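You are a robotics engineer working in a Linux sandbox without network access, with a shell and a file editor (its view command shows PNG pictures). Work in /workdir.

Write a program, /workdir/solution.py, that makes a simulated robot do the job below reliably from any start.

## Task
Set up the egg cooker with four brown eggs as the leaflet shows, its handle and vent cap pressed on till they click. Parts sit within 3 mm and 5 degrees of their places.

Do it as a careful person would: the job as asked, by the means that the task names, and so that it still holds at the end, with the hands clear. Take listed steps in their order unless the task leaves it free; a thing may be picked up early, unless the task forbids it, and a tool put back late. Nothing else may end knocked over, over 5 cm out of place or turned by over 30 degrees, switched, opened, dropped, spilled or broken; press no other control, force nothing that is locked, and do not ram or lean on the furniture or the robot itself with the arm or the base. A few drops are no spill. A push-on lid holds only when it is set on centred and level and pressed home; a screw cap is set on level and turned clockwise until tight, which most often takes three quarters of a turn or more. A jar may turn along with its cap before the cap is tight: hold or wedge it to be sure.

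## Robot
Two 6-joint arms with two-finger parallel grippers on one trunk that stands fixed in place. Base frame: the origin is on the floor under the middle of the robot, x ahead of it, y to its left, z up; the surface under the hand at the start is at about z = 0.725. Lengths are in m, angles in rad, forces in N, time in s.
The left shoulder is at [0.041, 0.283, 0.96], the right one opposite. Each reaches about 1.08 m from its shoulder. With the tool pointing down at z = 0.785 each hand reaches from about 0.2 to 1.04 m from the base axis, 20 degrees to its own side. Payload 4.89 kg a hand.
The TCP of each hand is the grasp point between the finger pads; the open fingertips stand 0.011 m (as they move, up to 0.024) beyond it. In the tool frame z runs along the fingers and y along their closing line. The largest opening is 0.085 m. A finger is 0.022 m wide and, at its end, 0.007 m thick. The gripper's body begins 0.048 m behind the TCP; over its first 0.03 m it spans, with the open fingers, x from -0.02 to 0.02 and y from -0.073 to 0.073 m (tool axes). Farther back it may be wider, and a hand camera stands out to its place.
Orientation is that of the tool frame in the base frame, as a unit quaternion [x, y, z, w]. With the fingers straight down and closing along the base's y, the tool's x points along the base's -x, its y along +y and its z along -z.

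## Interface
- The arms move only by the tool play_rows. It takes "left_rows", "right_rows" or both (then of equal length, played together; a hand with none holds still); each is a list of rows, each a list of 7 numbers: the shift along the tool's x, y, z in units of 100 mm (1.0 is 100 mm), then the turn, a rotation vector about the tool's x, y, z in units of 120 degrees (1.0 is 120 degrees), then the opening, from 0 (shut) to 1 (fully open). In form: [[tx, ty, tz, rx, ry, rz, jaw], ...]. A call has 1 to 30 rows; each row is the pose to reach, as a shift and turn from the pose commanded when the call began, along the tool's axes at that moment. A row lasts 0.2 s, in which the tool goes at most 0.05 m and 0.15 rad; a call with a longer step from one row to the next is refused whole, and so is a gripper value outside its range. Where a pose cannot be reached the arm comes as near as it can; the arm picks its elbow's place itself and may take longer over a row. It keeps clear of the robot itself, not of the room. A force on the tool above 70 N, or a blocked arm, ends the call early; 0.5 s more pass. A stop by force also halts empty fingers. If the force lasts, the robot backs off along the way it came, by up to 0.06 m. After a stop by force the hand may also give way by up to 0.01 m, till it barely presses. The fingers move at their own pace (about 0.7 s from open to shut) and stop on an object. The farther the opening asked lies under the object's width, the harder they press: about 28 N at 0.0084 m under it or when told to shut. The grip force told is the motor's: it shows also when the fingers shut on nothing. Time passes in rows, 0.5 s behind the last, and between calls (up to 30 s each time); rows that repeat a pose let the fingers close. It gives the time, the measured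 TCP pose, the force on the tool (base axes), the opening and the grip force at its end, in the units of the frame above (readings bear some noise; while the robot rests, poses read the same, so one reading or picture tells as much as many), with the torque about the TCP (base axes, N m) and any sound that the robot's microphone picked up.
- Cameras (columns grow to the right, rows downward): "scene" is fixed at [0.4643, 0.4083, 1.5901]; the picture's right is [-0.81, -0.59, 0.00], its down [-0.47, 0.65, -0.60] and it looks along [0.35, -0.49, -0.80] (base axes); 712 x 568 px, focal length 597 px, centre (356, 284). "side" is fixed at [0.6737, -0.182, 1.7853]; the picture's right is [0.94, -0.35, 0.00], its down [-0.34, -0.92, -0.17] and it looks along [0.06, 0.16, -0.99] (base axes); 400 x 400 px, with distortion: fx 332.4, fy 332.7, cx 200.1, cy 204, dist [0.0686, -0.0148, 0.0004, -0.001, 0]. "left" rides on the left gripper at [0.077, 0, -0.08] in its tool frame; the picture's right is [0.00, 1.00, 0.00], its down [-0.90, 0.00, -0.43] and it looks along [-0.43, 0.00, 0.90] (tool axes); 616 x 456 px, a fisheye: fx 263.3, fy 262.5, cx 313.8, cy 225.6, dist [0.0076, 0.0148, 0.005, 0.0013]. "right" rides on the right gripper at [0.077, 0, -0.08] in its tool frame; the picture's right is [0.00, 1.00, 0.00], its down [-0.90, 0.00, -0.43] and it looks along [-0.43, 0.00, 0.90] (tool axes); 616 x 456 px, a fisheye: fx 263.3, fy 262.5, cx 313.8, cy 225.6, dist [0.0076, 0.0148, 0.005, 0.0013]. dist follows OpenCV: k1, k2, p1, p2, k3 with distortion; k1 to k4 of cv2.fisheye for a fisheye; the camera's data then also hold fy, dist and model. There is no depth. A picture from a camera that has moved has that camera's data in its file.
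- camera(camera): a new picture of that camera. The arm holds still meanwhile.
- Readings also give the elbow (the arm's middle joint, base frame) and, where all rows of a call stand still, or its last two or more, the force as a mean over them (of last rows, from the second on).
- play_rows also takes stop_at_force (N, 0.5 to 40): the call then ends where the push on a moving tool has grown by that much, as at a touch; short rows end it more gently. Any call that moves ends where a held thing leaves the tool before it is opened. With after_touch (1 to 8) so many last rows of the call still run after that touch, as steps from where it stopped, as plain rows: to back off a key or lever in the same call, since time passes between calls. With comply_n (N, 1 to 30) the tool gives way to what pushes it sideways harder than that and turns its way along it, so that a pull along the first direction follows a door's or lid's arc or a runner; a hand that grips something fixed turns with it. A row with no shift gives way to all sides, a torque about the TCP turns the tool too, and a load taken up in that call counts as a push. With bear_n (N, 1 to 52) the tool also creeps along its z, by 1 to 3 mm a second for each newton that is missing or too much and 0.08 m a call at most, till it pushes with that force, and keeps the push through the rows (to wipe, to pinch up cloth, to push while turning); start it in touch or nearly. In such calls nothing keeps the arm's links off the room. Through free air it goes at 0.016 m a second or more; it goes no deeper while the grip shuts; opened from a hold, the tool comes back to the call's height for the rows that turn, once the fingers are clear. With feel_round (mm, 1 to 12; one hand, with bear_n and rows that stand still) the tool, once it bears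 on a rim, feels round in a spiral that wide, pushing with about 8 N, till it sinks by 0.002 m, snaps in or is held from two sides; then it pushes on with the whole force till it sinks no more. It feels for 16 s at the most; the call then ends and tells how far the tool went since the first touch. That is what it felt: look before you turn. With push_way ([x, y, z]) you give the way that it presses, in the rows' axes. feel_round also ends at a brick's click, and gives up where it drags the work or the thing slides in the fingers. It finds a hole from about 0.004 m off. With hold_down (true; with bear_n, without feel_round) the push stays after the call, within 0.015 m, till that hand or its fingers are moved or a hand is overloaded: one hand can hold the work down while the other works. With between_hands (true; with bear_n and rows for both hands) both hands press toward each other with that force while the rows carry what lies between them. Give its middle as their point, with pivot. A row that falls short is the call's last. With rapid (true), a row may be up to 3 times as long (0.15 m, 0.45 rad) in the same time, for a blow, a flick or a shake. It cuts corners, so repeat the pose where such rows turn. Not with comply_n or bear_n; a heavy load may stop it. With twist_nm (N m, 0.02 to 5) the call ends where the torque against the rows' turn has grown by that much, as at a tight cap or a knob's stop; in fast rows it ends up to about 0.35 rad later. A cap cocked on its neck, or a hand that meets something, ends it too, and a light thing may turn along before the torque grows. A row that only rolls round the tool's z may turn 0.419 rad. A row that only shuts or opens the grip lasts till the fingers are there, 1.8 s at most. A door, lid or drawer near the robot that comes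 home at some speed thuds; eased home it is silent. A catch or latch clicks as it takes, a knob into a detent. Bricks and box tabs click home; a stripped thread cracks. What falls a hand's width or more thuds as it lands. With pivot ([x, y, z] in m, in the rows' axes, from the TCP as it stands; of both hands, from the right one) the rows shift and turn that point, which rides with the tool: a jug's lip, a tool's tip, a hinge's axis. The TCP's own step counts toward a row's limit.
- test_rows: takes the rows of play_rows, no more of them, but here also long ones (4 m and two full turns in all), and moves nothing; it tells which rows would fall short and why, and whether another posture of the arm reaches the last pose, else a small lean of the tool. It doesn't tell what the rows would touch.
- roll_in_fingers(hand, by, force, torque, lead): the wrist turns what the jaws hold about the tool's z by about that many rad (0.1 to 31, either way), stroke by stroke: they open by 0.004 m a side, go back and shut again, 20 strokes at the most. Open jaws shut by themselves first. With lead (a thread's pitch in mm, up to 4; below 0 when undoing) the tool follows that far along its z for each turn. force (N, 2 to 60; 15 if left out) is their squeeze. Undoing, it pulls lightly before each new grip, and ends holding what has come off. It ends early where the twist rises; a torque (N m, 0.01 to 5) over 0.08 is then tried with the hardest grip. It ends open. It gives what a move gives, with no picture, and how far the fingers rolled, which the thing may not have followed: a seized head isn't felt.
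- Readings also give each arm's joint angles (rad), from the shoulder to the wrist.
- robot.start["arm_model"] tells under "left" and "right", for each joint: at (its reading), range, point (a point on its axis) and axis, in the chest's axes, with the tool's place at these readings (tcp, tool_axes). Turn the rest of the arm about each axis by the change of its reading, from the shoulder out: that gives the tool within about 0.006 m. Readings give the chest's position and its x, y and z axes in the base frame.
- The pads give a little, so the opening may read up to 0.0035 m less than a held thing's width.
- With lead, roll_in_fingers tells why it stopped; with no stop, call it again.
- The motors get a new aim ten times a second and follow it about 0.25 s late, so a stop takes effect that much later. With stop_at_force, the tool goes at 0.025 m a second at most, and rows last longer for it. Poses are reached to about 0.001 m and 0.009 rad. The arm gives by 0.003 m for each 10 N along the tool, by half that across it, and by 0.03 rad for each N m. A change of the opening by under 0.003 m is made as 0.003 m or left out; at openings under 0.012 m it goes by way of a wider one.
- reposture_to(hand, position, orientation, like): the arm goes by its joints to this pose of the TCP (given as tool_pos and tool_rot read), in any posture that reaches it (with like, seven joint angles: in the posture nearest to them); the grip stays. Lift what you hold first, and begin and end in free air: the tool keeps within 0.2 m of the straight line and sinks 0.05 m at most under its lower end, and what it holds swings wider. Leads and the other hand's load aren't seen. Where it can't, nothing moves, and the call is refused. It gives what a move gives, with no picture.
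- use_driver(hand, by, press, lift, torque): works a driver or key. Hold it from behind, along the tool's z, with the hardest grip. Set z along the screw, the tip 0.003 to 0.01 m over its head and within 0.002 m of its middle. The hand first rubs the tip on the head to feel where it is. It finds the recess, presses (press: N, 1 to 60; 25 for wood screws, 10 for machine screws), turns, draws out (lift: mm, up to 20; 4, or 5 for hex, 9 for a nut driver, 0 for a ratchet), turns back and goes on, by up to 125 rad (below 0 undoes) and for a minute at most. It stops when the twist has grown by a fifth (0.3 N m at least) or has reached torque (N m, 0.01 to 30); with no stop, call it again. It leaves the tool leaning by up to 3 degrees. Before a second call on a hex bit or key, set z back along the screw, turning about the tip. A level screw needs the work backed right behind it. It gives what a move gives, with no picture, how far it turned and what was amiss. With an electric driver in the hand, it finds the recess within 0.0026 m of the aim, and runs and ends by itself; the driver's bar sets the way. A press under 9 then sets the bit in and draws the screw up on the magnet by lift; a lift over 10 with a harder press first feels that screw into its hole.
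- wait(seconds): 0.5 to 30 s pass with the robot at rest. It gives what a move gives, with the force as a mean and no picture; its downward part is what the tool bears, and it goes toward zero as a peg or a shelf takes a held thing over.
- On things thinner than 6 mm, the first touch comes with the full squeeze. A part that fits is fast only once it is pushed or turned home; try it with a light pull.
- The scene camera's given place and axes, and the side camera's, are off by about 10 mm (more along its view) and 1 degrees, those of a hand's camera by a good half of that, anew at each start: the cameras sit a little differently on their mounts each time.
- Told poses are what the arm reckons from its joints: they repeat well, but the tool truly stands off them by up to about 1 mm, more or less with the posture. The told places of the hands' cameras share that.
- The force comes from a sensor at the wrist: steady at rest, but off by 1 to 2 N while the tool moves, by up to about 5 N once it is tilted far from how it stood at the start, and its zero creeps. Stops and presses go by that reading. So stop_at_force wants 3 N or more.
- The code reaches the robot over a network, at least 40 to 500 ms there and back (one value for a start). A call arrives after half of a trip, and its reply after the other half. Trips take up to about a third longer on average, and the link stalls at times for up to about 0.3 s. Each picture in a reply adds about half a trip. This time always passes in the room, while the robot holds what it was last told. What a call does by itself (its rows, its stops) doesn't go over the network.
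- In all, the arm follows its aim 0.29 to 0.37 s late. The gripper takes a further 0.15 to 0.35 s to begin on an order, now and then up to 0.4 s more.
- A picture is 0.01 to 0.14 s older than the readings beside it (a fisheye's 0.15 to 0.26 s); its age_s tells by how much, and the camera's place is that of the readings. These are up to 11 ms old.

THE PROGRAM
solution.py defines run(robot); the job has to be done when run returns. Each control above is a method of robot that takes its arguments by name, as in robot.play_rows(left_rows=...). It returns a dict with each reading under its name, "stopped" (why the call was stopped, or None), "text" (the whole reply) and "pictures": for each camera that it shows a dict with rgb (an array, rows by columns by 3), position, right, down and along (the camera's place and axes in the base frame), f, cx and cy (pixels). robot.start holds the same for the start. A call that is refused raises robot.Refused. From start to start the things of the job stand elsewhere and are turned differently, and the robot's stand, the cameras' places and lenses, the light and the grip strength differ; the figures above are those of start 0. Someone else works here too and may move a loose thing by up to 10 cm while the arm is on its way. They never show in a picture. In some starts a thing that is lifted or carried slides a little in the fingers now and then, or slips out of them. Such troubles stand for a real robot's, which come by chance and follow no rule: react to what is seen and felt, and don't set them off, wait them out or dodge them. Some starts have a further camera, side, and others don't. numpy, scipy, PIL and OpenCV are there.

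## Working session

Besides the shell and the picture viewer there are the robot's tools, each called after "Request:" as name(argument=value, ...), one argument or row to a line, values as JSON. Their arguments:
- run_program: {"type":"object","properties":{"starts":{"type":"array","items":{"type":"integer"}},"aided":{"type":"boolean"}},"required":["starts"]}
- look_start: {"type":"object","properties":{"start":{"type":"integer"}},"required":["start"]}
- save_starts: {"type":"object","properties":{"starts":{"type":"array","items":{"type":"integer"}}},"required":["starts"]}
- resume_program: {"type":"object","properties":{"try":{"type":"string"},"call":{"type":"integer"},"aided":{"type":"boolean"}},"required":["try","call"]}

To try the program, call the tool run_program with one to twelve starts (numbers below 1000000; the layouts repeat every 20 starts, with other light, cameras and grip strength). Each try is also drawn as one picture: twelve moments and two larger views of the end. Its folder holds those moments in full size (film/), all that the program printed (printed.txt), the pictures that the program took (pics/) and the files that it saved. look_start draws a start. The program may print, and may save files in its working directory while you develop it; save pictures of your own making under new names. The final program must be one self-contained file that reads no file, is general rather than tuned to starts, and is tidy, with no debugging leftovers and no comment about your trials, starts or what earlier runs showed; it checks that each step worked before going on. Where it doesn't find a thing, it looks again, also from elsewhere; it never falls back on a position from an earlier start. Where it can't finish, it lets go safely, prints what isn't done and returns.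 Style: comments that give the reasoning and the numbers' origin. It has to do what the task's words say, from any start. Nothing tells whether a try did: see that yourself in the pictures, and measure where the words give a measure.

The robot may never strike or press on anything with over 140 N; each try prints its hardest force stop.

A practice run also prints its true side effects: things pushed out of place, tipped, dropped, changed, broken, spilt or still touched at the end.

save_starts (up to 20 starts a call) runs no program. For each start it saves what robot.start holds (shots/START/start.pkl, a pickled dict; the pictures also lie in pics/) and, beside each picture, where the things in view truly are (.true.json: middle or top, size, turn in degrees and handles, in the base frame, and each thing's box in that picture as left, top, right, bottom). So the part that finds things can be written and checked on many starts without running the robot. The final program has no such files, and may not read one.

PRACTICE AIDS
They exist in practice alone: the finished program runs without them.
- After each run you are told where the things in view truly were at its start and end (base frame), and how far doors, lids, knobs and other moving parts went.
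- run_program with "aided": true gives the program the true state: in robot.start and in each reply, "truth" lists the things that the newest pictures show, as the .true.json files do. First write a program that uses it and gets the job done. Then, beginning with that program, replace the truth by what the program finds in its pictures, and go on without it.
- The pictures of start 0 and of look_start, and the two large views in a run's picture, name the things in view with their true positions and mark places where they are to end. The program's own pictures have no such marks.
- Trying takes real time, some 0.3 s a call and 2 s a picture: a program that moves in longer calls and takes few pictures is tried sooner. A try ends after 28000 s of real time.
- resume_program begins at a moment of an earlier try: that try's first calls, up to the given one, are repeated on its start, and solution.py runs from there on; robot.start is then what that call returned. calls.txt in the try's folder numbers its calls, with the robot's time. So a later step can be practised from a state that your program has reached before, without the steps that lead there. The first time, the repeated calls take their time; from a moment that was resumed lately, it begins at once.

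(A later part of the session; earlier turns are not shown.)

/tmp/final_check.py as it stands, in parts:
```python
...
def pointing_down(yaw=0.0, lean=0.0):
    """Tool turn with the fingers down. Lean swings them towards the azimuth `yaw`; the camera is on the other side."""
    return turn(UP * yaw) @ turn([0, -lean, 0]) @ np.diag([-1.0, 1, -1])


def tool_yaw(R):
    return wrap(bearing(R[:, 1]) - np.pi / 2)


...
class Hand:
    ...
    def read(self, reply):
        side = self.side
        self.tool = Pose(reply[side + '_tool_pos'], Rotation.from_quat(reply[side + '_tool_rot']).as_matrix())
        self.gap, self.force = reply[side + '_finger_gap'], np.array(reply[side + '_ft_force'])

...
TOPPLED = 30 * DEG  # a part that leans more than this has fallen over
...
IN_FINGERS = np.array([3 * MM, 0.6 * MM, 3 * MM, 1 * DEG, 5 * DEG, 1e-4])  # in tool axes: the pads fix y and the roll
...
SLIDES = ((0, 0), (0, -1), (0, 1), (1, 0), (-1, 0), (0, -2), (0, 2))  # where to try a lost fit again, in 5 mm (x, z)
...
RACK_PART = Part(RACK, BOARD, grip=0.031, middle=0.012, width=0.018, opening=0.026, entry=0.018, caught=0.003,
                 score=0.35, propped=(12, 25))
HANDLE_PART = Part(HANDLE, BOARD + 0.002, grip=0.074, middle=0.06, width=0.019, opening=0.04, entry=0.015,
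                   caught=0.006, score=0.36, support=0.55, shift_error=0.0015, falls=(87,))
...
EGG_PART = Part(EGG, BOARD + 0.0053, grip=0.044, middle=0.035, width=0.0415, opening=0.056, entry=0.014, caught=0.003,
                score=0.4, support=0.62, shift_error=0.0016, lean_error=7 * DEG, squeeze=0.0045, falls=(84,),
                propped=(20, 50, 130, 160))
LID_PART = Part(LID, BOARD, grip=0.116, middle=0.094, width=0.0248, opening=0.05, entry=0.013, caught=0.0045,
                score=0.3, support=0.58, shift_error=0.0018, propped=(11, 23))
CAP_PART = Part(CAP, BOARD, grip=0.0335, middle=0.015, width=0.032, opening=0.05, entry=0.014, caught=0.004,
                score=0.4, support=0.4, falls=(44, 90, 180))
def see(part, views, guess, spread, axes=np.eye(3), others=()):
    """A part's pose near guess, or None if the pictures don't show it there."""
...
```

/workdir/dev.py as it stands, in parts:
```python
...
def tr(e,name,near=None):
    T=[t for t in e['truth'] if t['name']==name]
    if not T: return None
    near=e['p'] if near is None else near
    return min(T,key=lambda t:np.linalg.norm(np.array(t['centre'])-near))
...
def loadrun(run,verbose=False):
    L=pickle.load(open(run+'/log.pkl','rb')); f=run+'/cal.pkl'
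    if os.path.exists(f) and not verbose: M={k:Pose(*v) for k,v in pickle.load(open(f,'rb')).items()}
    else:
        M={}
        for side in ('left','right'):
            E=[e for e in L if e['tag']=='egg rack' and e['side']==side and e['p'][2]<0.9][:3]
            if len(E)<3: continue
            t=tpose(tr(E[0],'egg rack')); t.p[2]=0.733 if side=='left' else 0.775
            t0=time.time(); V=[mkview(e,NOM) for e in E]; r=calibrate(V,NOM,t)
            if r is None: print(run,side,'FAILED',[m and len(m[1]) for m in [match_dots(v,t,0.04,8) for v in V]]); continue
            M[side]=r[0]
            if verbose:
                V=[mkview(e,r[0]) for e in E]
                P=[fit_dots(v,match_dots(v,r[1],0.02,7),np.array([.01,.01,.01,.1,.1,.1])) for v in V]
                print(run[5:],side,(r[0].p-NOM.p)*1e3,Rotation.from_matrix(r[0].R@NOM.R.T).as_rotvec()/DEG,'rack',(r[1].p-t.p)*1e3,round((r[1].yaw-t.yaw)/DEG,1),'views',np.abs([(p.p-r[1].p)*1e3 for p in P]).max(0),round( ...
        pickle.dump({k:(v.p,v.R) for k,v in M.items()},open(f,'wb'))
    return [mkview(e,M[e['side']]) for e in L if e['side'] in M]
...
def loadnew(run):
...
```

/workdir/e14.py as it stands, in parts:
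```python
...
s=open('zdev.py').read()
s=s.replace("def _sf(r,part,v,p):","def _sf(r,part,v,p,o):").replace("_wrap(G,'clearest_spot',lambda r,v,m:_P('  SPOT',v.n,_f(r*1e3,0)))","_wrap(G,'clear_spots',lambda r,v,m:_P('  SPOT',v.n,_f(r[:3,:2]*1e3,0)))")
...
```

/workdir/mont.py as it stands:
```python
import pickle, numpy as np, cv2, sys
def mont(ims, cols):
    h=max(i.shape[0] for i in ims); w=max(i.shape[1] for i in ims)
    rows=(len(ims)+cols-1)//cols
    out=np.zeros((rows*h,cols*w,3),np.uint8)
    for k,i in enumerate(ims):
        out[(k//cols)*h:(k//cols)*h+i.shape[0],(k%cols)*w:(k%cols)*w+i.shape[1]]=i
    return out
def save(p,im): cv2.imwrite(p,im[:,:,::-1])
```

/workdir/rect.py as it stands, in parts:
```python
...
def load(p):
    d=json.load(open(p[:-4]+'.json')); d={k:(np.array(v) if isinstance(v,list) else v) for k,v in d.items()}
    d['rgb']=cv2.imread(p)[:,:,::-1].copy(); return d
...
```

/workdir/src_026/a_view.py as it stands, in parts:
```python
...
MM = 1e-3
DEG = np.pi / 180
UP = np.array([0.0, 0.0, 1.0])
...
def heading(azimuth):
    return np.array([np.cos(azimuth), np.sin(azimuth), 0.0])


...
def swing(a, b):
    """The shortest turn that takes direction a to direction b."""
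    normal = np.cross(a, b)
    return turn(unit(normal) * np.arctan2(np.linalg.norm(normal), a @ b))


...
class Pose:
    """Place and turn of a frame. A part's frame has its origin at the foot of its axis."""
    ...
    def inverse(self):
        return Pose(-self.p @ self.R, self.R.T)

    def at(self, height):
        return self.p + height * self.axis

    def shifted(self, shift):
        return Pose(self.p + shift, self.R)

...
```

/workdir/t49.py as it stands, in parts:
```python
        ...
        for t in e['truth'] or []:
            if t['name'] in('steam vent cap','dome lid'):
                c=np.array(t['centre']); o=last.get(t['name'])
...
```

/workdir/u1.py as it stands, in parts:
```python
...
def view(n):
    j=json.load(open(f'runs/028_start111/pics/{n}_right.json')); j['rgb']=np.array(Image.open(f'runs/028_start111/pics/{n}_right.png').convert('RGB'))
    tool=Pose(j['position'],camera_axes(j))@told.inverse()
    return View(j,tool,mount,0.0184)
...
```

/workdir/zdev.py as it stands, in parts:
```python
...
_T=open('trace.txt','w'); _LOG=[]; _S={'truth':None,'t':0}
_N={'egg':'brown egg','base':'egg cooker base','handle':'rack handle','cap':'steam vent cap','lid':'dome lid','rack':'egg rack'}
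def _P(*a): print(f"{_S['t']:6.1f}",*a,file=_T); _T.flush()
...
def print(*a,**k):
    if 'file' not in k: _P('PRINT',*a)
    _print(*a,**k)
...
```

View /workdir/v/a.png

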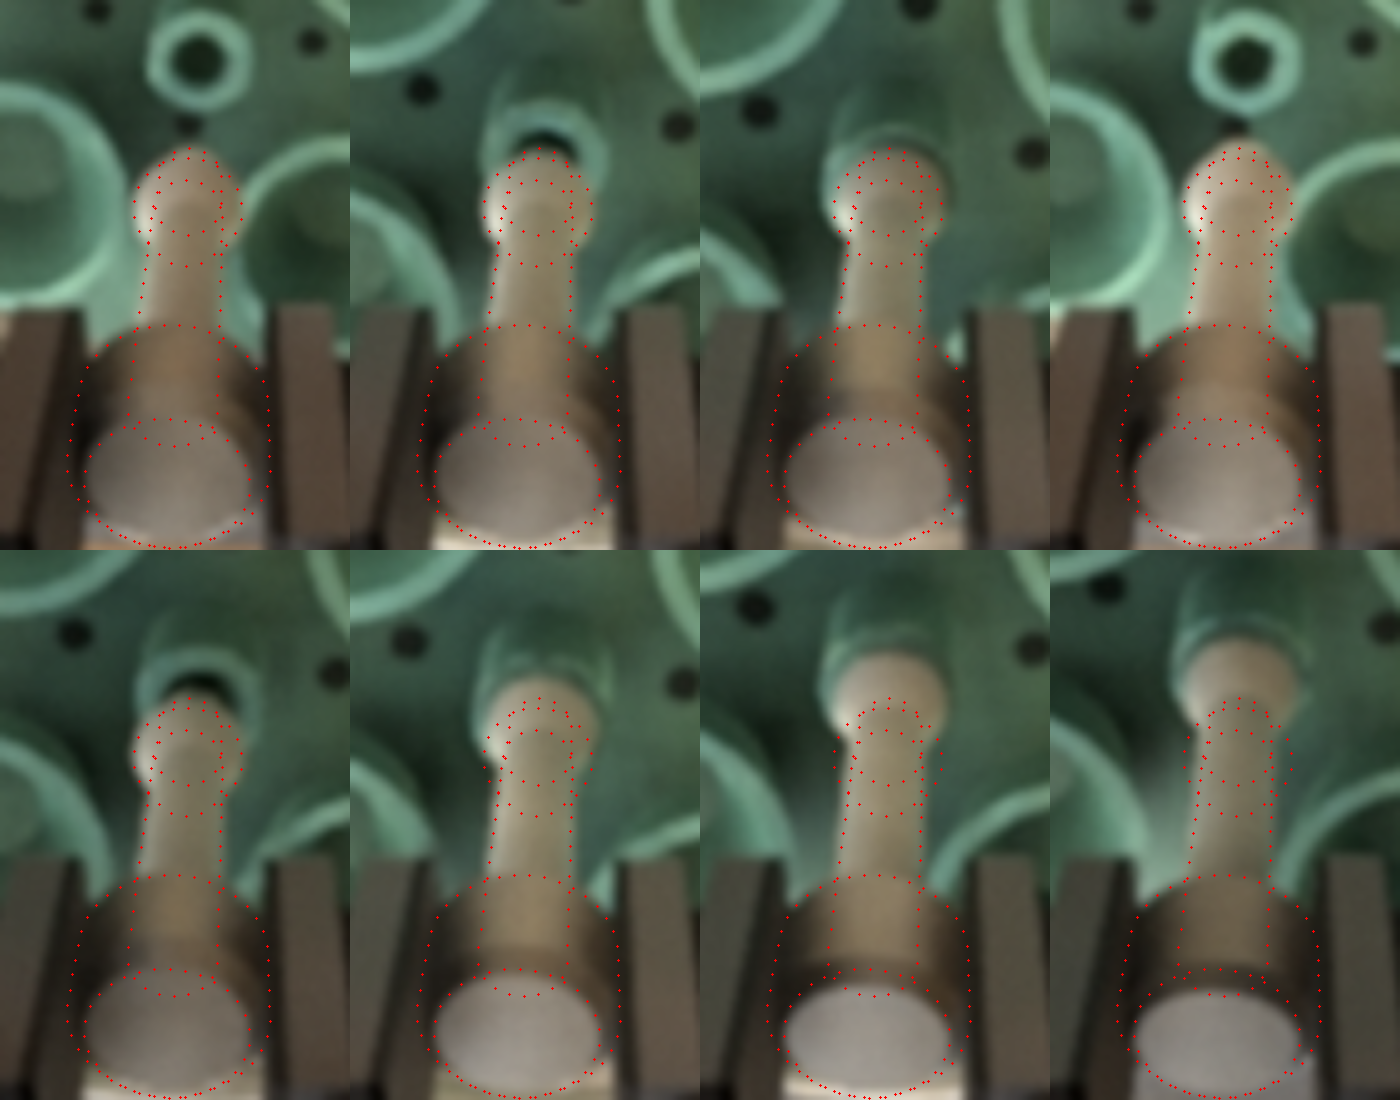

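```bash
cd /workdir && ls -d runs/*/ | sed 's/_start.*//' | sort | uniq -c | tr '\n' ' '; echo; ls runs/*/log.pkl | sed 's/_start.*//' | sort | uniq -c | tr '\n' ' '; echo; grep -l HOLD runs/*/trace.txt | sed 's/_start.*//' | sort | uniq -c | tr '\n' ' '; echo; python3 - <<'E'
import pickle
L=pickle.load(open('/workdir/runs/029_start111/log.pkl','rb'))
for t in L[27]['truth']:
    if 'handle' in t['name']: print(t)
E
cat > u2.py <<'E'
import re,glob,numpy as np,sys
np.set_printoptions(precision=1,suppress=True,linewidth=200)
vec=lambda s:np.array([float(x) for x in s.split()])
tot={}
for f in sorted(glob.glob(sys.argv[1]+'/trace.txt')):
    prev=None; look=None
    for l in open(f):
        if 'GRIPPED' in l: prev=None; lean=l.split('lean')[1].strip()
        m=re.search(r'look #(\d+)',l)
        if m: look=m[1]
        m=re.search(r'HOLD (\w+) \[(.*?)\] (?:tilt (\S+) to (\S+)|.*?) .*err\[(.*?)\] ttilt (\S+)',l)
        if not m: continue
        name,h,e=m[1],vec(m[2]),vec(m[5])
        tot[name]=tot.get(name,0)+1
        if name!='rack' and prev is not None and np.abs(h-prev[0]).max()>0.3:
            print(f[5:18],look,name,'lean',lean,'dheld',h-prev[0],'tilt',prev[2],'->',m[3],'err',prev[1],'->',e,'tt',m[6])
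        prev=(h,e,m[3])
print(tot)
E
python3 u2.py 'runs/0[12][0-9]*' | tail -120
```

```text
      1 runs/002       2 runs/003       2 runs/004       1 runs/005       1 runs/006       2 runs/007      10 runs/008      12 runs/009       2 runs/010      12 runs/011       8 runs/012       1 runs/013       6 runs/014       1 runs/015      12 runs/016       3 runs/017       3 runs/018      12 runs/019      12 runs/020       4 runs/021       4 runs/022       6 runs/023       4 runs/024       8 runs/025       6 runs/026      12 runs/027      12 runs/028       1 runs/029 
      2 runs/004       1 runs/005       1 runs/006      10 runs/008      12 runs/009       2 runs/010      12 runs/011       8 runs/012       6 runs/014      12 runs/016       3 runs/017       3 runs/018      12 runs/019      12 runs/020       4 runs/021       4 runs/022       6 runs/023       4 runs/024       8 runs/025       6 runs/026      12 runs/027       1 runs/029 
      2 runs/010      12 runs/011       8 runs/012       6 runs/014      12 runs/016       3 runs/017       3 runs/018      12 runs/019      12 runs/020       3 runs/021       4 runs/022       6 runs/023       4 runs/024       8 runs/025       6 runs/026      12 runs/027       1 runs/029 
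{'name': 'rack handle', 'centre': [0.776, -0.054, 0.837], 'size': [0.019, 0.019, 0.068], 'yaw': -102.0, 'tilt': 0, 'foot_top_z': [0.803, 0.871]}Traceback (most recent call last):
  File "/workdir/u2.py", line 16, in <module>
    print(f[5:18],look,name,'lean',lean,'dheld',h-prev[0],'tilt',prev[2],'->',m[3],'err',prev[1],'->',e,'tt',m[6])
                                   ^^^^
NameError: name 'lean' is not defined. Did you mean: 'len'?
```

```bash
cd /workdir && sed -i 's/prev=None; look=None/prev=None; look=None; lean=None/; s/if .GRIPPED. in l: prev=None; lean=l.split(.lean.)\[1\].strip()/if "STEP" in l or "PRINT" in l: prev=None\n        if "GRIPPED" in l: prev=None; lean=l.split("lean")[1].strip()/' u2.py && python3 u2.py 'runs/0[12][0-9]*' > /tmp/u2.txt; wc -l /tmp/u2.txt; grep -E '^0(1[4-9]|2[079])' /tmp/u2.txt | sed -E 's/ +/ /g; s/_start/ /' | cut -c1-140; tail -1 /tmp/u2.txt
```

```text
163 /tmp/u2.txt
014 26/t 42 handle lean None dheld [ 1.2 -0.2 -2. ] tilt None -> None err [ 0.6 -1.1 -0.3] -> [-0.8 -0.6 1.9] tt 1
014 26/t 63 egg lean None dheld [-0.1 0.4 3.3] tilt None -> None err [-0.2 0.9 -0.7] -> [-0.1 0.9 -1.1] tt 0
014 27/t 32 handle lean None dheld [ 0.9 0. -1.2] tilt None -> None err [ 1.2 -0.4 -0.3] -> [ 0.8 -0.8 0.7] tt 0
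014 27/t 41 handle lean None dheld [-1. 0. 1.5] tilt None -> None err [ 1.2 -1.1 0.9] -> [ 2.2 -0.9 -0.7] tt 0
014 27/t 51 handle lean None dheld [ 1.2 -0.1 -2.1] tilt None -> None err [ 1.9 -0.4 -0.5] -> [ 0.7 -0.5 1.5] tt 1
014 27/t 74 egg lean None dheld [-1.4 -0.1 1.3] tilt None -> None err [0.1 0.2 0.7] -> [ 1.3 1.1 -1.1] tt 0
014 28/t 37 handle lean None dheld [-1. -0.3 1.2] tilt None -> None err [ 1. 1.4 -0. ] -> [ 2.4 0.9 -0.7] tt 0
014 28/t 98 egg lean None dheld [ 1.6 -0.2 -1.1] tilt None -> None err [ 1.8 1.4 -2. ] -> [ 0.2 -0.5 -0. ] tt 5
014 29/t 30 handle lean None dheld [ 1. -0.1 -1.7] tilt None -> None err [-0.1 -1.1 -0.2] -> [-1.3 -0.3 1.5] tt 0
014 29/t 107 lid lean None dheld [-0.6 -0.1 1.7] tilt None -> None err [ 0. -0.9 1.2] -> [ 0.7 -0.3 -1.3] tt 1
014 31/t 30 handle lean None dheld [ 1.1 -0.2 -1.8] tilt None -> None err [-1. -0.6 1. ] -> [-1.7 0. 2.9] tt 0
014 31/t 31 handle lean None dheld [-0.9 -0.1 1.3] tilt None -> None err [-1.7 0. 2.9] -> [-0.3 -0.2 1.2] tt 0
014 31/t 48 egg lean None dheld [-1.2 0. 1.1] tilt None -> None err [0.3 0.3 0.6] -> [ 0.1 -0.7 -0.5] tt 0
014 31/t 59 egg lean None dheld [-1.2 0. 1.2] tilt None -> None err [ 0.5 -0.3 0.4] -> [ 1.2 0.7 -0.5] tt 0
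016 33/t 37 egg lean None dheld [-1.7 -0. 1.8] tilt None -> None err [-0.3 0.4 0.6] -> [ 1.5 -0.4 -1.4] tt 0
016 33/t 48 egg lean None dheld [-2. 0. 1.7] tilt None -> None err [-0.3 -0.4 -0. ] -> [ 0.6 1. -1. ] tt 0
016 35/t 37 egg lean None dheld [-1.2 0.3 1.1] tilt None -> None err [ 0.3 -0.2 0.6] -> [ 1.3 -0.2 -0.3] tt 0
016 35/t 47 egg lean None dheld [-1.4 0.2 1.3] tilt None -> None err [-0. 0. 0.5] -> [ 0.5 0.7 -0.7] tt 0
016 36/t 36 egg lean None dheld [-1.9 -0.4 1.6] tilt None -> None err [0.5 0.1 0.9] -> [ 1.1 -1.5 -1. ] tt 0
016 36/t 47 egg lean None dheld [-1.4 -0.4 1.4] tilt None -> None err [ 0.5 -0.3 0.6] -> [ 1.1 0.3 -0.6] tt 0
016 37/t 37 egg lean None dheld [-1.1 0.5 1.1] tilt None -> None err [-0.5 0.3 0.2] -> [ 0.6 0.3 -0.6] tt 0
016 37/t 38 egg lean None dheld [-1.4 0.1 0.9] tilt None -> None err [ 0.6 0.3 -0.6] -> [ 1.9 0.3 -1.3] tt 0
016 37/t 49 egg lean None dheld [-1.9 0.5 1.5] tilt None -> None err [-0.3 -0. 0.6] -> [ 0.9 2.4 -1.6] tt 0
016 38/t 49 egg lean None dheld [-1.6 -0.8 1.4] tilt None -> None err [ 0.9 -0.1 0.3] -> [ 1.7 1.4 -0.7] tt 0
016 39/t 38 egg lean None dheld [-1.4 -0.2 1.1] tilt None -> None err [-0.2 0.3 0.2] -> [ 0.5 -1.4 -0.7] tt 0
016 39/t 49 egg lean None dheld [-2. -0.2 1.4] tilt None -> None err [ 0.3 -0.2 0.6] -> [ 1.4 1.1 -0.9] tt 0
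016 39/t 95 cap lean None dheld [-0.2 0. 0.3] tilt None -> None err [-0.3 0.5 0.5] -> [ 0.2 -0. 0.3] tt 1
016 42/t 28 handle lean None dheld [-0.9 0.6 1.1] tilt None -> None err [-0.5 -0. 1. ] -> [ 0.5 0.7 -0.5] tt 0
016 42/t 38 egg lean None dheld [-1.7 -0.2 1. ] tilt None -> None err [ 0.5 -0.3 0.8] -> [ 0.5 -1.7 -1. ] tt 0
017 3/tr 51 handle lean 56 dheld [-2.2 -0.1 2.3] tilt 125.9 -> 128.7 err [ 2.4 -0.2 -0.3] -> [ 5.1 0.3 -0.2] tt 2
017 3/tr 52 handle lean 56 dheld [-0.7 0.1 0.5] tilt 128.7 -> 131.3 err [ 5.1 0.3 -0.2] -> [ 4. 0.2 -0.6] tt 4
017 3/tr 53 handle lean 56 dheld [ 1.1 0. -1.2] tilt 131.3 -> 131.3 err [ 4. 0.2 -0.6] -> [ 2.2 0.1 -0.5] tt 7
017 3/tr 67 handle lean 56 dheld [-1.2 -0.3 1.1] tilt 131.3 -> 131.3 err [ 3. 0. -0.5] -> [ 3.8 0.4 -0.3] tt 8
017 3/tr 70 handle lean 56 dheld [ 1.3 0. -1.6] tilt 131.3 -> 131.3 err [ 3.9 0.3 -0.5] -> [ 2.8 0.5 -0.7] tt 9
018 1/tr 72 handle lean 57 dheld [ 1.3 0. -1.1] tilt 123.0 -> 123.0 err [-0.8 0.1 0.2] -> [-2.1 -0.4 0.1] tt 0
018 1/tr 73 handle lean 57 dheld [ 1.5 -0.1 -1.7] tilt 123.0 -> 123.0 err [-2.1 -0.4 0.1] -> [-4.9 0. -0.2] tt 0
018 1/tr 74 handle lean 57 dheld [-2.5 0.1 3.1] tilt 123.0 -> 125.9 err [-4.9 0. -0.2] -> [-2.4 0.1 0.3] tt 0
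018 2/tr 110 egg lean 42 dheld [ 1.2 0.1 -1.9] tilt 138.0 -> 138.0 err [ 0.7 -1.8 -0.3] -> [0.5 0.6 0.5] tt 2
018 3/tr 52 egg lean -0 dheld [-1.9 -0.6 1.4] tilt 179.7 -> 179.7 err [0.4 0.4 0.7] -> [ 2.3 -1.1 -0.9] tt 0
020 56/t 77 egg lean -0 dheld [-1.5 0.4 1.2] tilt 179.9 -> 179.9 err [-0.1 0.7 1.1] -> [ 1.6 0.2 -1.2] tt 5
020 58/t 28 handle lean -0 dheld [ 1.1 0. -2.8] tilt 179.7 -> 179.7 err [-1.8 0.2 2.6] -> [-2.2 -0.1 5.3] tt 0
020 58/t 29 handle lean -0 dheld [-0.6 0. 2.2] tilt 179.7 -> 179.7 err [-2.2 -0.1 5.3] -> [-1.8 0.2 2.9] tt 0
020 58/t 31 handle lean -0 dheld [ 0.8 0. -1.7] tilt 179.7 -> 179.7 err [-2.3 0.1 3. ] -> [-2.1 -0.4 4.4] tt 0
020 59/t 42 egg lean 0 dheld [-1.3 0.2 1.1] tilt 179.5 -> 179.5 err [ 0.6 -0.4 0.3] -> [ 2. -0.8 -1. ] tt 0
020 59/t 53 egg lean -0 dheld [-1.8 0.1 1.4] tilt 179.8 -> 179.8 err [-0.1 -0.3 -0. ] -> [ 1.4 1.2 -1.3] tt 0
020 60/t 27 handle lean -0 dheld [ 1.3 0. -2.1] tilt 179.9 -> 179.9 err [-0.2 0.3 1.3] -> [-2.2 0.4 3.4] tt 1
020 60/t 91 cap lean 0 dheld [-1.5 0. 1.6] tilt 179.8 -> 179.8 err [-0.2 -0.2 0.4] -> [ 1.4 -0.3 -1.2] tt 1
020 61/t 48 egg lean -0 dheld [-0.8 0.1 1.5] tilt 179.9 -> 179.9 err [-0. 0.1 1.1] -> [0.1 0.7 0.1] tt 0
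020 61/t 117 cap lean 45 dheld [-1.4 -0.2 6.2] tilt 135.1 -> 135.1 err [ 0.5 -0.7 0.4] -> [ 6. -0.3 -2.9] tt 0
020 61/t 118 cap lean 45 dheld [-2. -0.2 1.9] tilt 135.1 -> 135.1 err [ 6. -0.3 -2.9] -> [ 8.3 -0.5 -2.9] tt 0
020 61/t 119 cap lean 45 dheld [-0.5 0.1 0.6] tilt 135.1 -> 135.1 err [ 8.3 -0.5 -2.9] -> [ 9.3 -1.1 -2.9] tt 1
020 61/t 120 cap lean 45 dheld [ 0.9 0. -0.9] tilt 135.1 -> 135.1 err [ 9.3 -1.1 -2.9] -> [ 8.3 -0.9 -2.8] tt 1
020 61/t 121 cap lean 45 dheld [-0.6 -0.1 0.6] tilt 135.1 -> 135.1 err [ 8.3 -0.9 -2.8] -> [ 9.1 -1.2 -3.1] tt 0
020 61/t 122 cap lean 45 dheld [-0.4 -0.1 0.5] tilt 135.1 -> 135.1 err [ 9.1 -1.2 -3.1] -> [ 9.5 -1.7 -3. ] tt 0
020 61/t 128 cap lean 45 dheld [ 0.4 0. -0.5] tilt 135.1 -> 135.1 err [ 9.4 -0.5 -3.2] -> [ 8.9 -1. -3.4] tt 0
020 61/t 129 cap lean 45 dheld [-0.2 0. 0.3] tilt 135.1 -> 135.1 err [ 8.9 -1. -3.4] -> [ 9.6 -0.4 -3.3] tt 0
020 61/t 157 cap lean 45 dheld [ 3.4 0.1 -7.8] tilt 135.0 -> 135.0 err [-2.4 -0.6 -2.7] -> [-10.3 -0.3 0.4] tt 0
020 61/t 158 cap lean 45 dheld [ 0.2 0. -0.3] tilt 135.0 -> 135.0 err [-10.3 -0.3 0.4] -> [-10.7 -0.4 0. ] tt 0
020 61/t 159 cap lean 45 dheld [ 1.4 0.2 -1.5] tilt 135.0 -> 135.0 err [-10.7 -0.4 0. ] -> [-12.2 0.2 1. ] tt 1
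020 61/t 162 cap lean 45 dheld [-0.3 0.1 0.4] tilt 135.0 -> 135.0 err [-12.1 -0.3 0.5] -> [-12.3 0.8 0.4] tt 1
020 61/t 163 cap lean 45 dheld [ 0.4 0. -0.4] tilt 135.0 -> 135.0 err [-12.3 0.8 0.4] -> [-12.5 0.7 0.3] tt 0
020 61/t 166 cap lean 45 dheld [-2. -0.1 0.7] tilt 135.0 -> 145.9 err [-12.8 0.5 0.3] -> [-10.5 0.1 3. ] tt 1
020 61/t 168 cap lean 45 dheld [ 2.6 -0.1 -4.2] tilt 145.9 -> 145.9 err [-10.2 0.2 5.4] -> [-14.4 0.7 6.8] tt 11
020 61/t 175 cap lean 45 dheld [-1. 0.1 1.6] tilt 145.9 -> 145.9 err [-14.8 -0.1 7.7] -> [-13.1 0.3 6. ] tt 10
020 61/t 182 cap lean 45 dheld [-1.5 0.2 2.5] tilt 145.9 -> 145.9 err [-13. 0.6 6.4] -> [-10.5 0.2 4.7] tt 11
020 61/t 197 cap lean 45 dheld [ 0.5 -0.1 -0.4] tilt 139.7 -> 139.7 err [-1.5 -0.8 -0.4] -> [-2.7 -0.4 -0.5] tt 4
020 61/t 202 cap lean 45 dheld [ 1.3 0. -1.6] tilt 139.7 -> 139.7 err [-2.1 -0.5 -0.5] -> [-3.9 0. -0. ] tt 5
020 61/t 204 cap lean 45 dheld [-0.7 0. 1.1] tilt 139.7 -> 139.7 err [-3.2 -0.5 0.7] -> [-2.5 -0.1 0.3] tt 4
020 61/t 205 cap lean 45 dheld [-0.4 -0.1 0.4] tilt 139.7 -> 139.7 err [-2.5 -0.1 0.3] -> [-1.7 -0.4 0.2] tt 4
020 62/t 27 handle lean -0 dheld [-1.1 0.5 0.9] tilt 179.8 -> 179.8 err [-0.6 0.9 0.2] -> [-0.5 1.5 -0.4] tt 0
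020 62/t 28 handle lean -0 dheld [ 1.9 -0.2 -3.7] tilt 179.8 -> 179.8 err [-0.5 1.5 -0.4] -> [-1.9 0.3 3.7] tt 0
020 62/t 37 egg lean -0 dheld [-1.5 0.1 1.3] tilt 179.9 -> 179.9 err [0.9 0.3 1. ] -> [ 0.5 -1.1 -0.9] tt 0
020 62/t 48 egg lean -0 dheld [-2. 0.1 1.5] tilt 179.7 -> 179.7 err [0.8 0.2 0.8] -> [ 2.2 1. -1.4] tt 0
020 63/t 37 egg lean -0 dheld [-1.5 0.1 1.2] tilt 179.6 -> 179.6 err [-0.8 -0.4 1.1] -> [ 1.4 -1.6 -0.8] tt 0
020 63/t 48 egg lean 0 dheld [-1.7 0.1 1.4] tilt 179.7 -> 179.7 err [-0.1 -0.4 0.7] -> [ 0.9 0.9 -1.2] tt 0
020 65/t 104 cap lean 44 dheld [-1.5 -0.1 6.5] tilt 136.2 -> 133.5 err [ 1. -0.3 -0.5] -> [ 7.1 -0.6 -3.6] tt 1
020 65/t 105 cap lean 44 dheld [-0.5 -0.3 0.6] tilt 133.5 -> 133.5 err [ 7.1 -0.6 -3.6] -> [ 7.8 -0.6 -3.6] tt 1
020 65/t 106 cap lean 44 dheld [-0.5 -0.4 0.5] tilt 133.5 -> 133.5 err [ 7.8 -0.6 -3.6] -> [ 8.2 -1. -3.1] tt 1
020 65/t 111 cap lean 44 dheld [ 0.3 0.1 -0.3] tilt 133.5 -> 133.5 err [ 8.4 -0.8 -3.4] -> [ 7.9 -1.2 -3.5] tt 1
020 65/t 113 cap lean 44 dheld [-0.3 0. 0.3] tilt 133.5 -> 133.5 err [ 7.8 -1.3 -3.6] -> [ 8. -1.7 -3.4] tt 1
020 65/t 124 cap lean 44 dheld [-0.2 0. 0.3] tilt 133.5 -> 133.5 err [ 8. -1.6 -3.6] -> [ 7.7 -0.7 -3.3] tt 1
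020 65/t 143 cap lean 45 dheld [-2.9 0. 3.1] tilt 134.6 -> 134.6 err [ 7. -0.1 -3. ] -> [10.5 -0.2 -4. ] tt 1
020 65/t 144 cap lean 45 dheld [-0.7 -0.7 0.9] tilt 134.6 -> 134.6 err [10.5 -0.2 -4. ] -> [12.4 -1. -4. ] tt 1
020 65/t 149 cap lean 45 dheld [ 0.4 0. -0.6] tilt 134.6 -> 134.6 err [11.9 -0.9 -4.1] -> [11.5 -1.6 -3.9] tt 1
020 65/t 161 cap lean 45 dheld [-2.7 -0.2 8.9] tilt 135.0 -> 135.0 err [-0.6 0.3 0.6] -> [ 7.8 -0.6 -4.5] tt 1
020 66/t 27 handle lean -0 dheld [ 1.2 -0.1 -1.8] tilt 179.6 -> 179.6 err [-0.1 0.3 -0.2] -> [-1.3 0.2 1.9] tt 0
020 66/t 28 handle lean -0 dheld [ 0.9 0. -2.5] tilt 179.6 -> 179.6 err [-1.3 0.2 1.9] -> [-2.1 0.1 4.8] tt 0
020 66/t 29 handle lean -0 dheld [-0.7 0. 2.1] tilt 179.6 -> 179.6 err [-2.1 0.1 4.8] -> [-2.3 0.2 2.8] tt 0
020 66/t 30 handle lean -0 dheld [ 1.2 0. -3.3] tilt 179.6 -> 179.6 err [-2.3 0.2 2.8] -> [-2.6 0.2 5.1] tt 0
020 66/t 31 handle lean -0 dheld [ 1.8 -0.1 -2.9] tilt 179.6 -> 179.6 err [-2.6 0.2 5.1] -> [-4.7 0.1 8.4] tt 1
020 66/t 32 handle lean -0 dheld [ 6.9 -0.1 -1.8] tilt 179.6 -> 173.3 err [-4.7 0.1 8.4] -> [-4.8 0.4 9.9] tt 7
020 66/t 33 handle lean -0 dheld [-1.2 0. 6.5] tilt 173.3 -> 173.3 err [-4.8 0.4 9.9] -> [-3.3 -0.2 3.4] tt 2
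027 68/t 36 egg lean -0 dheld [-1.4 -0.1 0.6] tilt 179.8 -> 179.8 err [ 0.6 -0.5 -0.6] -> [ 1.7 -1.4 -1.7] tt 0
027 68/t 47 egg lean 0 dheld [-2. 0. 1.8] tilt 179.6 -> 179.6 err [0. 0.6 0.8] -> [ 1.4 2. -1.2] tt 0
027 69/t 27 handle lean -0 dheld [ 1.1 -0.4 -2.5] tilt 179.9 -> 179.9 err [-0.6 -0.7 0.7] -> [-1.8 -0.1 3.7] tt 0
027 70/t 93 cap lean 0 dheld [-0.4 0. 0.5] tilt 179.9 -> 179.9 err [-0.1 -0. 0.7] -> [ 0.6 -0.3 -0.7] tt 2
027 71/t 48 egg lean 0 dheld [-1.3 0.1 1.1] tilt 179.9 -> 179.9 err [-0.2 -0.3 0.7] -> [ 0.7 1.3 -0.7] tt 0
027 72/t 25 handle lean -0 dheld [ 1.2 0.2 -1.7] tilt 179.8 -> 179.8 err [-0.5 0.6 0. ] -> [-1.5 0.5 2. ] tt 0
027 72/t 35 egg lean -0 dheld [-2. 0. 1.4] tilt 179.5 -> 179.5 err [-0.8 0.2 0.3] -> [ 0.6 -0.9 -1.4] tt 0
027 75/t 46 egg lean -0 dheld [-0.7 0.2 1.5] tilt 179.8 -> 179.8 err [-0.6 -1.2 1.9] -> [-0.5 -0.2 0.8] tt 0
027 76/t 47 egg lean 0 dheld [-1.3 -0.4 1. ] tilt 180.0 -> 180.0 err [-0.7 -0.2 1. ] -> [ 0.9 0.9 -0.4] tt 0
027 76/t 89 cap lean 0 dheld [ 0. -0.9 0.1] tilt 179.9 -> 178.1 err [-0.9 0.9 0.7] -> [-0.8 0.3 -0.6] tt 3
027 76/t 90 cap lean 0 dheld [ 0.3 0. -0.4] tilt 178.1 -> 178.1 err [-0.8 0.3 -0.6] -> [-1.6 0. 0.7] tt 1
027 78/t 28 handle lean 0 dheld [ 1.6 0.3 -3.5] tilt 179.7 -> 179.7 err [-0.2 -0.2 0.9] -> [-2.4 0.3 4.7] tt 0
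029 111/ 28 handle lean 0 dheld [ 0.7 0.1 -2.2] tilt 179.9 -> 179.9 err [-0.6 -0.4 0.7] -> [-1.5 0.6 2.8] tt 0
029 111/ 103 cap lean -0 dheld [ 0.2 0.1 -0.3] tilt 179.7 -> 179.7 err [-0.7 0.7 -0.2] -> [-1.2 0.8 0.6] tt 0
{'rack': 264, 'handle': 385, 'egg': 987, 'lid': 300, 'cap': 423}
```

```bash
cd /workdir && cat > u3.py <<'E'
exec(open('dev.py').read())
np.set_printoptions(precision=1)
N={'egg':'brown egg','handle':'rack handle','cap':'steam vent cap','lid':'dome lid','rack':'egg rack'}
H={'egg':57.2,'handle':68,'cap':24,'lid':106,'rack':24}
PT={'egg':EGG_PART,'handle':HANDLE_PART,'cap':CAP_PART,'lid':LID_PART,'rack':RACK_PART}
vec=lambda s:np.array([float(x) for x in s.split()])
C=[]
for f in sorted(glob.glob('runs/0[12][0-9]*/trace.txt')):
    run=os.path.dirname(f)
    if not os.path.exists(run+'/log.pkl'): continue
    L=pickle.load(open(run+'/log.pkl','rb'))
    new=True; look=None; last=None; touched=False
    for l in open(f):
        if 'STEP' in l or 'PRINT' in l or 'GRIPPED' in l: new=True
        if ' play ' in l: touched='STOP' in l
        m=re.search(r'look #(\d+)',l)
        if m: look=int(m[1])
        m=re.search(r'HOLD (\w+) \[(.*?)\]',l)
        if not m or not L[look].get('truth') or 'R' not in L[look]: continue
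        e=L[look]; t=tr(e,N[m[1]])
        if t is None: continue
        c=(np.array(t['centre'])-e['p'])@e['R']*1e3
        lean=np.degrees(np.arccos(-e['R'][2,2]))
        if new: C.append([])
        C[-1].append(dict(run=run,i=look,name=m[1],c=c,tilt=t['tilt'],lean=lean,touched=touched,held=vec(m[2])))
        new=False
pickle.dump(C,open('holdcases.pkl','wb'))
print(len(C))
for s in C:
    a=s[0]; nom=np.array([0,0,PT[a['name']].grip*1e3-H[a['name']]/2])
    if a['lean']>20: continue
    d=[x['c']-nom for x in s]
    if max(max(abs(v[0]),abs(v[2])) for v in d)>2.2 or max(x['tilt'] for x in s if not x['touched'] or x is a)>2:
        print(a['run'][5:].replace('_start',' '),a['i'],a['name'],f"L{a['lean']:.0f}",' '.join(f"({v[0]:.1f},{v[2]:.1f},t{x['tilt']}{'T' if x['touched'] else ''})" for v,x in list(zip(d,s))[:5]))
E
python3 u3.py | cut -c1-130
```

```text
656
012 0 29 handle L0 (1.0,0.2,t0) (0.7,0.5,t0) (0.3,0.5,t0T) (-1.9,-2.6,t6)
012 1 65 egg L0 (0.3,2.7,t0) (0.2,2.3,t0) (0.2,2.4,t0T)
012 10 83 lid L0 (-0.1,-0.3,t0) (0.7,0.0,t0) (1.5,-0.4,t1T) (2.3,-0.2,t3) (1.6,-0.4,t3)
012 16 82 lid L0 (0.8,-0.6,t0) (1.3,-0.8,t0) (1.5,0.0,t0) (0.8,-0.5,t0) (1.0,-0.3,t0T)
012 16 108 cap L0 (1.1,-0.4,t2) (1.1,-0.8,t2) (0.6,-0.6,t2T) (0.4,-0.6,t2) (1.0,0.1,t2)
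012 18 27 handle L0 (-0.3,0.6,t1) (-0.1,0.5,t1) (0.3,1.0,t0T) (-2.8,-1.3,t6)
012 4 31 handle L0 (-0.3,-0.3,t0) (-0.3,0.2,t0) (-0.6,-0.5,t0T) (-0.2,-2.1,t3)
012 4 99 egg L0 (-0.3,1.0,t5) (-0.8,0.4,t5) (-0.2,0.3,t5T)
012 6 27 handle L0 (-0.0,0.5,t0) (0.8,0.7,t0) (0.5,0.6,t0T) (1.6,-1.2,t4)
012 6 51 egg L0 (-0.1,2.8,t0) (0.3,2.7,t0) (0.1,2.8,t0T)
014 26 62 egg L0 (0.8,-0.3,t0) (0.8,2.5,t0) (1.1,2.6,t0T)
014 26 73 egg L0 (-0.8,3.2,t0) (-0.4,3.2,t0) (-0.3,2.6,t0T)
014 28 97 egg L0 (0.5,-0.2,t5) (-0.3,0.7,t5) (0.4,0.4,t5T)
016 33 82 lid L0 (0.6,2.6,t0) (0.9,3.3,t0) (1.1,3.4,t0T)
016 34 48 egg L2 (-0.2,-0.1,t5) (-0.2,-0.4,t5) (-0.6,-0.4,t5T)
016 35 57 egg L0 (-0.0,8.4,t1) (-0.6,9.2,t1) (-0.1,8.7,t1T)
016 35 68 egg L0 (1.3,10.1,t2) (0.5,9.9,t1) (0.2,10.0,t1T)
016 41 13 rack L0 (-0.5,4.8,t0) (-0.5,3.7,t0) (-0.7,4.1,t0T)
018 1 244 cap L1 (-4.5,-2.7,t1) (-4.8,-2.3,t1) (-4.7,-2.5,t1T)
018 2 199 cap L1 (-2.6,-3.7,t1) (-2.5,-3.8,t1) (-2.7,-3.4,t1T)
018 3 70 egg L0 (1.2,7.6,t0) (1.3,7.5,t0) (1.2,6.9,t0T)
018 3 191 cap L0 (-2.0,-4.5,t2) (-2.0,-3.7,t1) (-2.2,-3.5,t1T)
020 51 26 handle L0 (0.5,2.6,t0) (0.6,2.7,t0) (0.8,2.5,t0T)
020 51 57 egg L0 (2.9,2.4,t0) (3.5,3.0,t0) (3.2,2.6,t1T)
020 56 24 handle L0 (-0.7,2.1,t0) (-0.3,2.3,t0) (-0.2,2.7,t0T)
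020 56 42 egg L0 (-0.0,-2.6,t0) (0.4,-2.6,t0) (0.1,-2.6,t0T)
020 56 64 egg L0 (-0.2,-4.5,t0) (-0.6,-4.6,t0) (0.0,-5.1,t1T)
020 56 75 egg L0 (-0.3,1.4,t5) (-1.0,1.5,t5) (-1.0,0.4,t5T)
020 56 107 cap L0 (0.3,2.3,t0) (0.3,2.5,t0) (0.5,2.9,t0T)
020 58 102 cap L0 (-0.3,4.0,t0) (-0.8,4.0,t0) (-0.1,3.9,t0T)
020 64 40 egg L0 (0.1,2.5,t0) (-0.5,3.1,t0) (0.1,2.9,t0T)
020 66 26 handle L0 (0.4,0.1,t0) (0.4,0.4,t0) (0.4,0.8,t0T) (-0.5,0.9,t0) (0.5,-0.1,t0)
021 4 54 egg L0 (-1.1,3.5,t0) (-1.4,3.3,t0) (-1.2,3.0,t0T)
022 8 170 cap L1 (-2.4,-3.7,t2) (-2.3,-3.3,t2) (-2.2,-4.0,t2T)
023 6 67 egg L0 (0.1,3.0,t0) (0.6,3.3,t0) (0.6,2.8,t0T)
023 6 78 egg L0 (0.0,3.1,t0) (0.1,3.3,t0) (-0.0,3.0,t0T)
023 6 109 cap L0 (-1.4,-3.3,t2) (-0.9,-3.7,t2) (-1.2,-4.0,t2T)
025 14 16 rack L0 (0.2,3.8,t0) (-0.4,3.4,t0) (-0.2,3.5,t0T)
025 14 123 cap L1 (-2.4,-4.4,t2) (-2.5,-2.9,t1) (-2.6,-2.2,t1T)
026 11 26 handle L0 (-0.0,2.4,t1) (-0.1,2.1,t1) (0.0,1.4,t0T) (-0.0,2.0,t1) (0.1,2.1,t0)
026 16 98 cap L1 (-1.6,-3.2,t3) (-1.2,-3.1,t0) (-1.8,-2.9,t0T)
026 18 26 handle L0 (1.0,1.9,t0) (1.2,2.1,t0) (0.6,2.4,t0T)
026 18 46 egg L0 (-0.3,-2.0,t0) (-0.3,-2.3,t0) (0.4,-2.5,t0T)
026 18 68 egg L0 (0.4,10.7,t2) (-0.2,9.9,t2) (-0.1,10.1,t2T)
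026 23 95 lid L0 (1.3,1.6,t0) (1.0,4.1,t0) (0.9,4.1,t0T)
026 23 114 cap L1 (-1.0,-4.0,t2) (-1.8,-4.4,t2) (-1.9,-4.6,t2T)
027 67 49 egg L0 (-0.6,2.2,t0) (-1.6,2.8,t0) (-1.0,2.4,t0T)
027 71 85 lid L0 (3.4,-0.7,t0) (3.5,-0.9,t0) (3.0,-0.3,t0T)
027 74 46 egg L0 (0.7,3.0,t1) (1.5,2.6,t1) (1.0,2.9,t1T)
027 75 34 egg L0 (0.6,2.7,t0) (0.3,2.5,t0) (0.7,2.7,t0T)
027 75 45 egg L0 (-1.4,2.5,t0) (-1.3,2.9,t0) (-1.1,2.4,t0T)
027 76 88 cap L0 (-0.7,-0.1,t3) (-0.6,-1.3,t3) (-1.1,-0.4,t1T)
```

```bash
cd /workdir && nproc && sed -n 56,121p src/a_view.py | head -5; grep -n "class Pose" -A58 src/a_view.py; cat > u4.py <<'E'
# builds hold sequences with the as-gripped pose
exec(open('dev.py').read())
N={'egg':'brown egg','handle':'rack handle','cap':'steam vent cap','lid':'dome lid','rack':'egg rack'}
PT={'egg':EGG_PART,'handle':HANDLE_PART,'cap':CAP_PART,'lid':LID_PART}
vec=lambda s:np.array([float(x) for x in s.split()])
def pp(l):
    m=re.search(r'\[(\S+ \S+ \S+)\] (?:lean\[(\S+ \S+)\] yaw (\S+)|tilt (\S+) to (\S+))',l)
    if not m: return None
    if m[2]: a=vec(m[2])*DEG; ax=np.r_[a,np.sqrt(1-a@a)]
    else: t,b=float(m[4])*DEG,float(m[5])*DEG; ax=np.sin(t)*heading(b)+np.cos(t)*UP
    return Pose(vec(m[1])*MM,swing(UP,ax) if ax[2]>-0.9999 else np.diag([1.,-1,-1]))
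C=[]
for f in sorted(glob.glob('runs/0[12][0-9]*/trace.txt')):
    run=os.path.dirname(f)
    if int(run[5:8])<17 or not os.path.exists(run+'/log.pkl'): continue
    L=pickle.load(open(run+'/log.pkl','rb')); fits=[]; cur=None; touched=False
    for l in open(f):
        if 'STEP' in l or 'PRINT' in l: cur=None
        m=re.search(r'look #(\d+)',l)
        if m: look=int(m[1]); fits=[]
        if ' play ' in l: touched='STOP' in l; tp=vec(re.search(r'\[(.*?)\]',l)[1])*MM
        if re.search(r' (fit|dots) ',l) and pp(l):
            s=re.search(r'sup (\S+)',l); fits.append((float(s[1]) if s else 2,pp(l)))
        m=re.search(r'GRIPPED (\w+)',l)
        if m:
            cur=None
            if m[1]=='rack' or not fits or not L[look].get('truth'): continue
            pose=max(fits,key=lambda x:x[0])[1]; tool=Pose(tp,L[look]['R']); part=PT[m[1]]
            held=tool.inverse()@pose; held=held.shifted([0,-held.at(part.middle)[1],0])
            cur=dict(run=run,name=m[1],held=(held.p,held.R),looks=[],fallen=pose.tilt>TOPPLED); C.append(cur)
        m=re.search(r'HOLD (\w+)',l)
        if m and cur is not None:
            t=tr(L[look],N[m[1]])
            if t is not None: cur['looks'].append((look,np.array(t['centre']),t['tilt'],touched))
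C=[c for c in C if c['looks']]
pickle.dump(C,open('holdseq.pkl','wb'))
from collections import Counter
print(Counter((c['name'],c['fallen']) for c in C),sum(len(c['looks']) for c in C))
E
python3 u4.py
```

```text
2
    """Distance of two points as seen from above."""
    return float(np.hypot(p[0] - q[0], p[1] - q[1]))


class Pose:
60:class Pose:
61-    """Place and turn of a frame. A part's frame has its origin at the foot of its axis."""
62-
63-    def __init__(self, p, R=np.eye(3)):
64-        self.p, self.R = np.array(p, float), np.array(R, float)
65-
66-    def __call__(self, points):
67-        return np.asarray(points) @ self.R.T + self.p
68-
69-    def __matmul__(self, other):
70-        return Pose(self(other.p), self.R @ other.R)
71-
72-    def inverse(self):
73-        return Pose(-self.p @ self.R, self.R.T)
74-
75-    def at(self, height):
76-        return self.p + height * self.axis
77-
78-    def shifted(self, shift):
79-        return Pose(self.p + shift, self.R)
80-
81-    def moved(self, step, pivot):
82-        """Shifted by step[:3] and turned by the rotation vector step[3:] about pivot."""
83-        R = turn(step[3:])
84-        return Pose(pivot + R @ (self.p - pivot) + step[:3], R @ self.R)
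85-
86-    @property
87-    def axis(self):
88-        return self.R[:, 2]
89-
90-    @property
91-    def tilt(self):
92-        return float(np.arccos(np.clip(self.R[2, 2], -1, 1)))
93-
94-    @property
95-    def yaw(self):
96-        return bearing(self.R[:, 0])
97-
98-
99-# ---------------------------------------------------------------- pictures
100-
101-def camera_axes(picture):
102-    """The camera's told axes as the columns of a proper rotation."""
103-    told = np.array([picture['right'], picture['down'], picture['along']], float)
104-    return Rotation.from_matrix(told.T).as_matrix()
105-
106-
107-def finger_reach(gap):
108-    """How far the fingertips stand beyond the TCP at an opening (measured by touching the table)."""
109-    return np.interp(gap / MM, [0, 17, 32, 43, 52, 65, 85], [24, 24, 23.3, 22, 20.7, 17.7, 11]) * MM
110-
111-
112-def sample(image, uv):
113-    """Bilinear lookup of an image at an array of pixel places."""
114-    flat = uv.reshape(-1, 2).astype(np.float32)
115-    width = 4096  # cv2.remap takes no more than 32767 rows or columns
116-    grid = np.zeros((-(-len(flat) // width) * width, 2), np.float32)
117-    grid[:len(flat)] = flat
118-    out = cv2.remap(image, grid.reshape(-1, width, 2), None, cv2.INTER_LINEAR, borderMode=cv2.BORDER_REPLICATE)
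Counter({('egg', False): 218, ('lid', False): 53, ('handle', False): 48, ('cap', True): 30, ('cap', False): 22, ('handle', True): 8, ('egg', True): 3}) 1313
```

```bash
cd /workdir && cat > u5.py <<'E'
exec(open('dev.py').read())
PT={'egg':EGG_PART,'handle':HANDLE_PART,'cap':CAP_PART,'lid':LID_PART}
C=pickle.load(open('holdseq.pkl','rb'))
def old(part,view,guess):
    starts = (guess.shifted(view.tool.R @ [x, 0, z] * 5 * MM) for x, z in SLIDES)
    pose = next(filter(None, (see(part, [view], at, IN_FINGERS, view.tool.R) for at in starts)), None)
    if pose and np.arccos(min(pose.axis @ guess.axis, 1)) < part.lean_error:
        slid = guess.shifted(pose.at(part.middle) - guess.at(part.middle))
        pose = see(part, [view], slid, IN_FINGERS * [1, 1, 1, 0.01, 0.01, 1], view.tool.R) or slid
        if np.linalg.norm(pose.p - guess.p) < part.shift_error: pose = None
    return pose
def make(sx):
    S=np.array([sx * MM, 0.6 * MM, 3 * MM, 1 * DEG, 5 * DEG, 1e-4])
    def new(part,view,guess):
        axes=pointing_down(tool_yaw(view.tool.R))
        starts = (guess.shifted(z * 5 * MM * UP) for z in (0,-1,1,-2,2))
        pose = next(filter(None, (see(part, [view], at, S, axes) for at in starts)), None)
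        if pose and np.arccos(min(pose.axis @ guess.axis, 1)) < part.lean_error:
            slid = guess.shifted(pose.at(part.middle) - guess.at(part.middle))
            pose = see(part, [view], slid, S * [1, 1, 1, 0.01, 0.01, 1], axes) or slid
            if np.linalg.norm(pose.p - guess.p) < part.shift_error: pose = None
        return pose
    return new
VAR={'none':lambda *a:None,'old':old,'0.4':make(0.4),'0.1':make(0.1)}
def work(c):
    V=loadnew(c['run']); part=PT[c['name']]; out={}
    W=[V[i] for i,*_ in c['looks']]
    for k,fn in VAR.items():
        held=Pose(*c['held']); E=[]
        for v,(i,tc,tt,touched) in zip(W,c['looks']):
            p=fn(part,v,v.tool@held)
            if p: held=v.tool.inverse()@p
            p=v.tool@held; e=(p.at(part.shape.height/2)-tc)@pointing_down(tool_yaw(v.tool.R))*1e3
            E.append([*e,p.tilt/DEG-tt])
        out[k]=np.array(E)
    return out
if __name__=='__main__':
    from multiprocessing import Pool
    cv2.setNumThreads(1)
    with Pool(2) as P: R=P.map(work,C,4)
    pickle.dump(R,open('u5.pkl','wb'))
E
cat > u6.py <<'E'
import pickle,numpy as np,sys
np.set_printoptions(precision=2,suppress=True,linewidth=200)
C=pickle.load(open('holdseq.pkl','rb')); R=pickle.load(open('u5.pkl','rb'))
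for name in ('handle','egg','lid','cap'):
  for fallen in (False,True):
    I=[i for i,c in enumerate(C) if c['name']==name and c['fallen']==fallen]
    if not I: continue
    for k in R[0]:
        E=np.concatenate([R[i][k] for i in I])
        print(name,'fallen' if fallen else '',k,len(E),'rms',np.sqrt((E**2).mean(0)),'max',np.abs(E).max(0),'n|x|>1.5',(abs(E[:,0])>1.5).sum(),'n|z|>2.2',(abs(E[:,2])>2.2).sum())
E
export OMP_NUM_THREADS=1 OPENBLAS_NUM_THREADS=1; time python3 u5.py && python3 u6.py
```

```text
Still running in the background as job /tmp/bash_jobs.1000/08b5df7870b5 (pid 10776).
```

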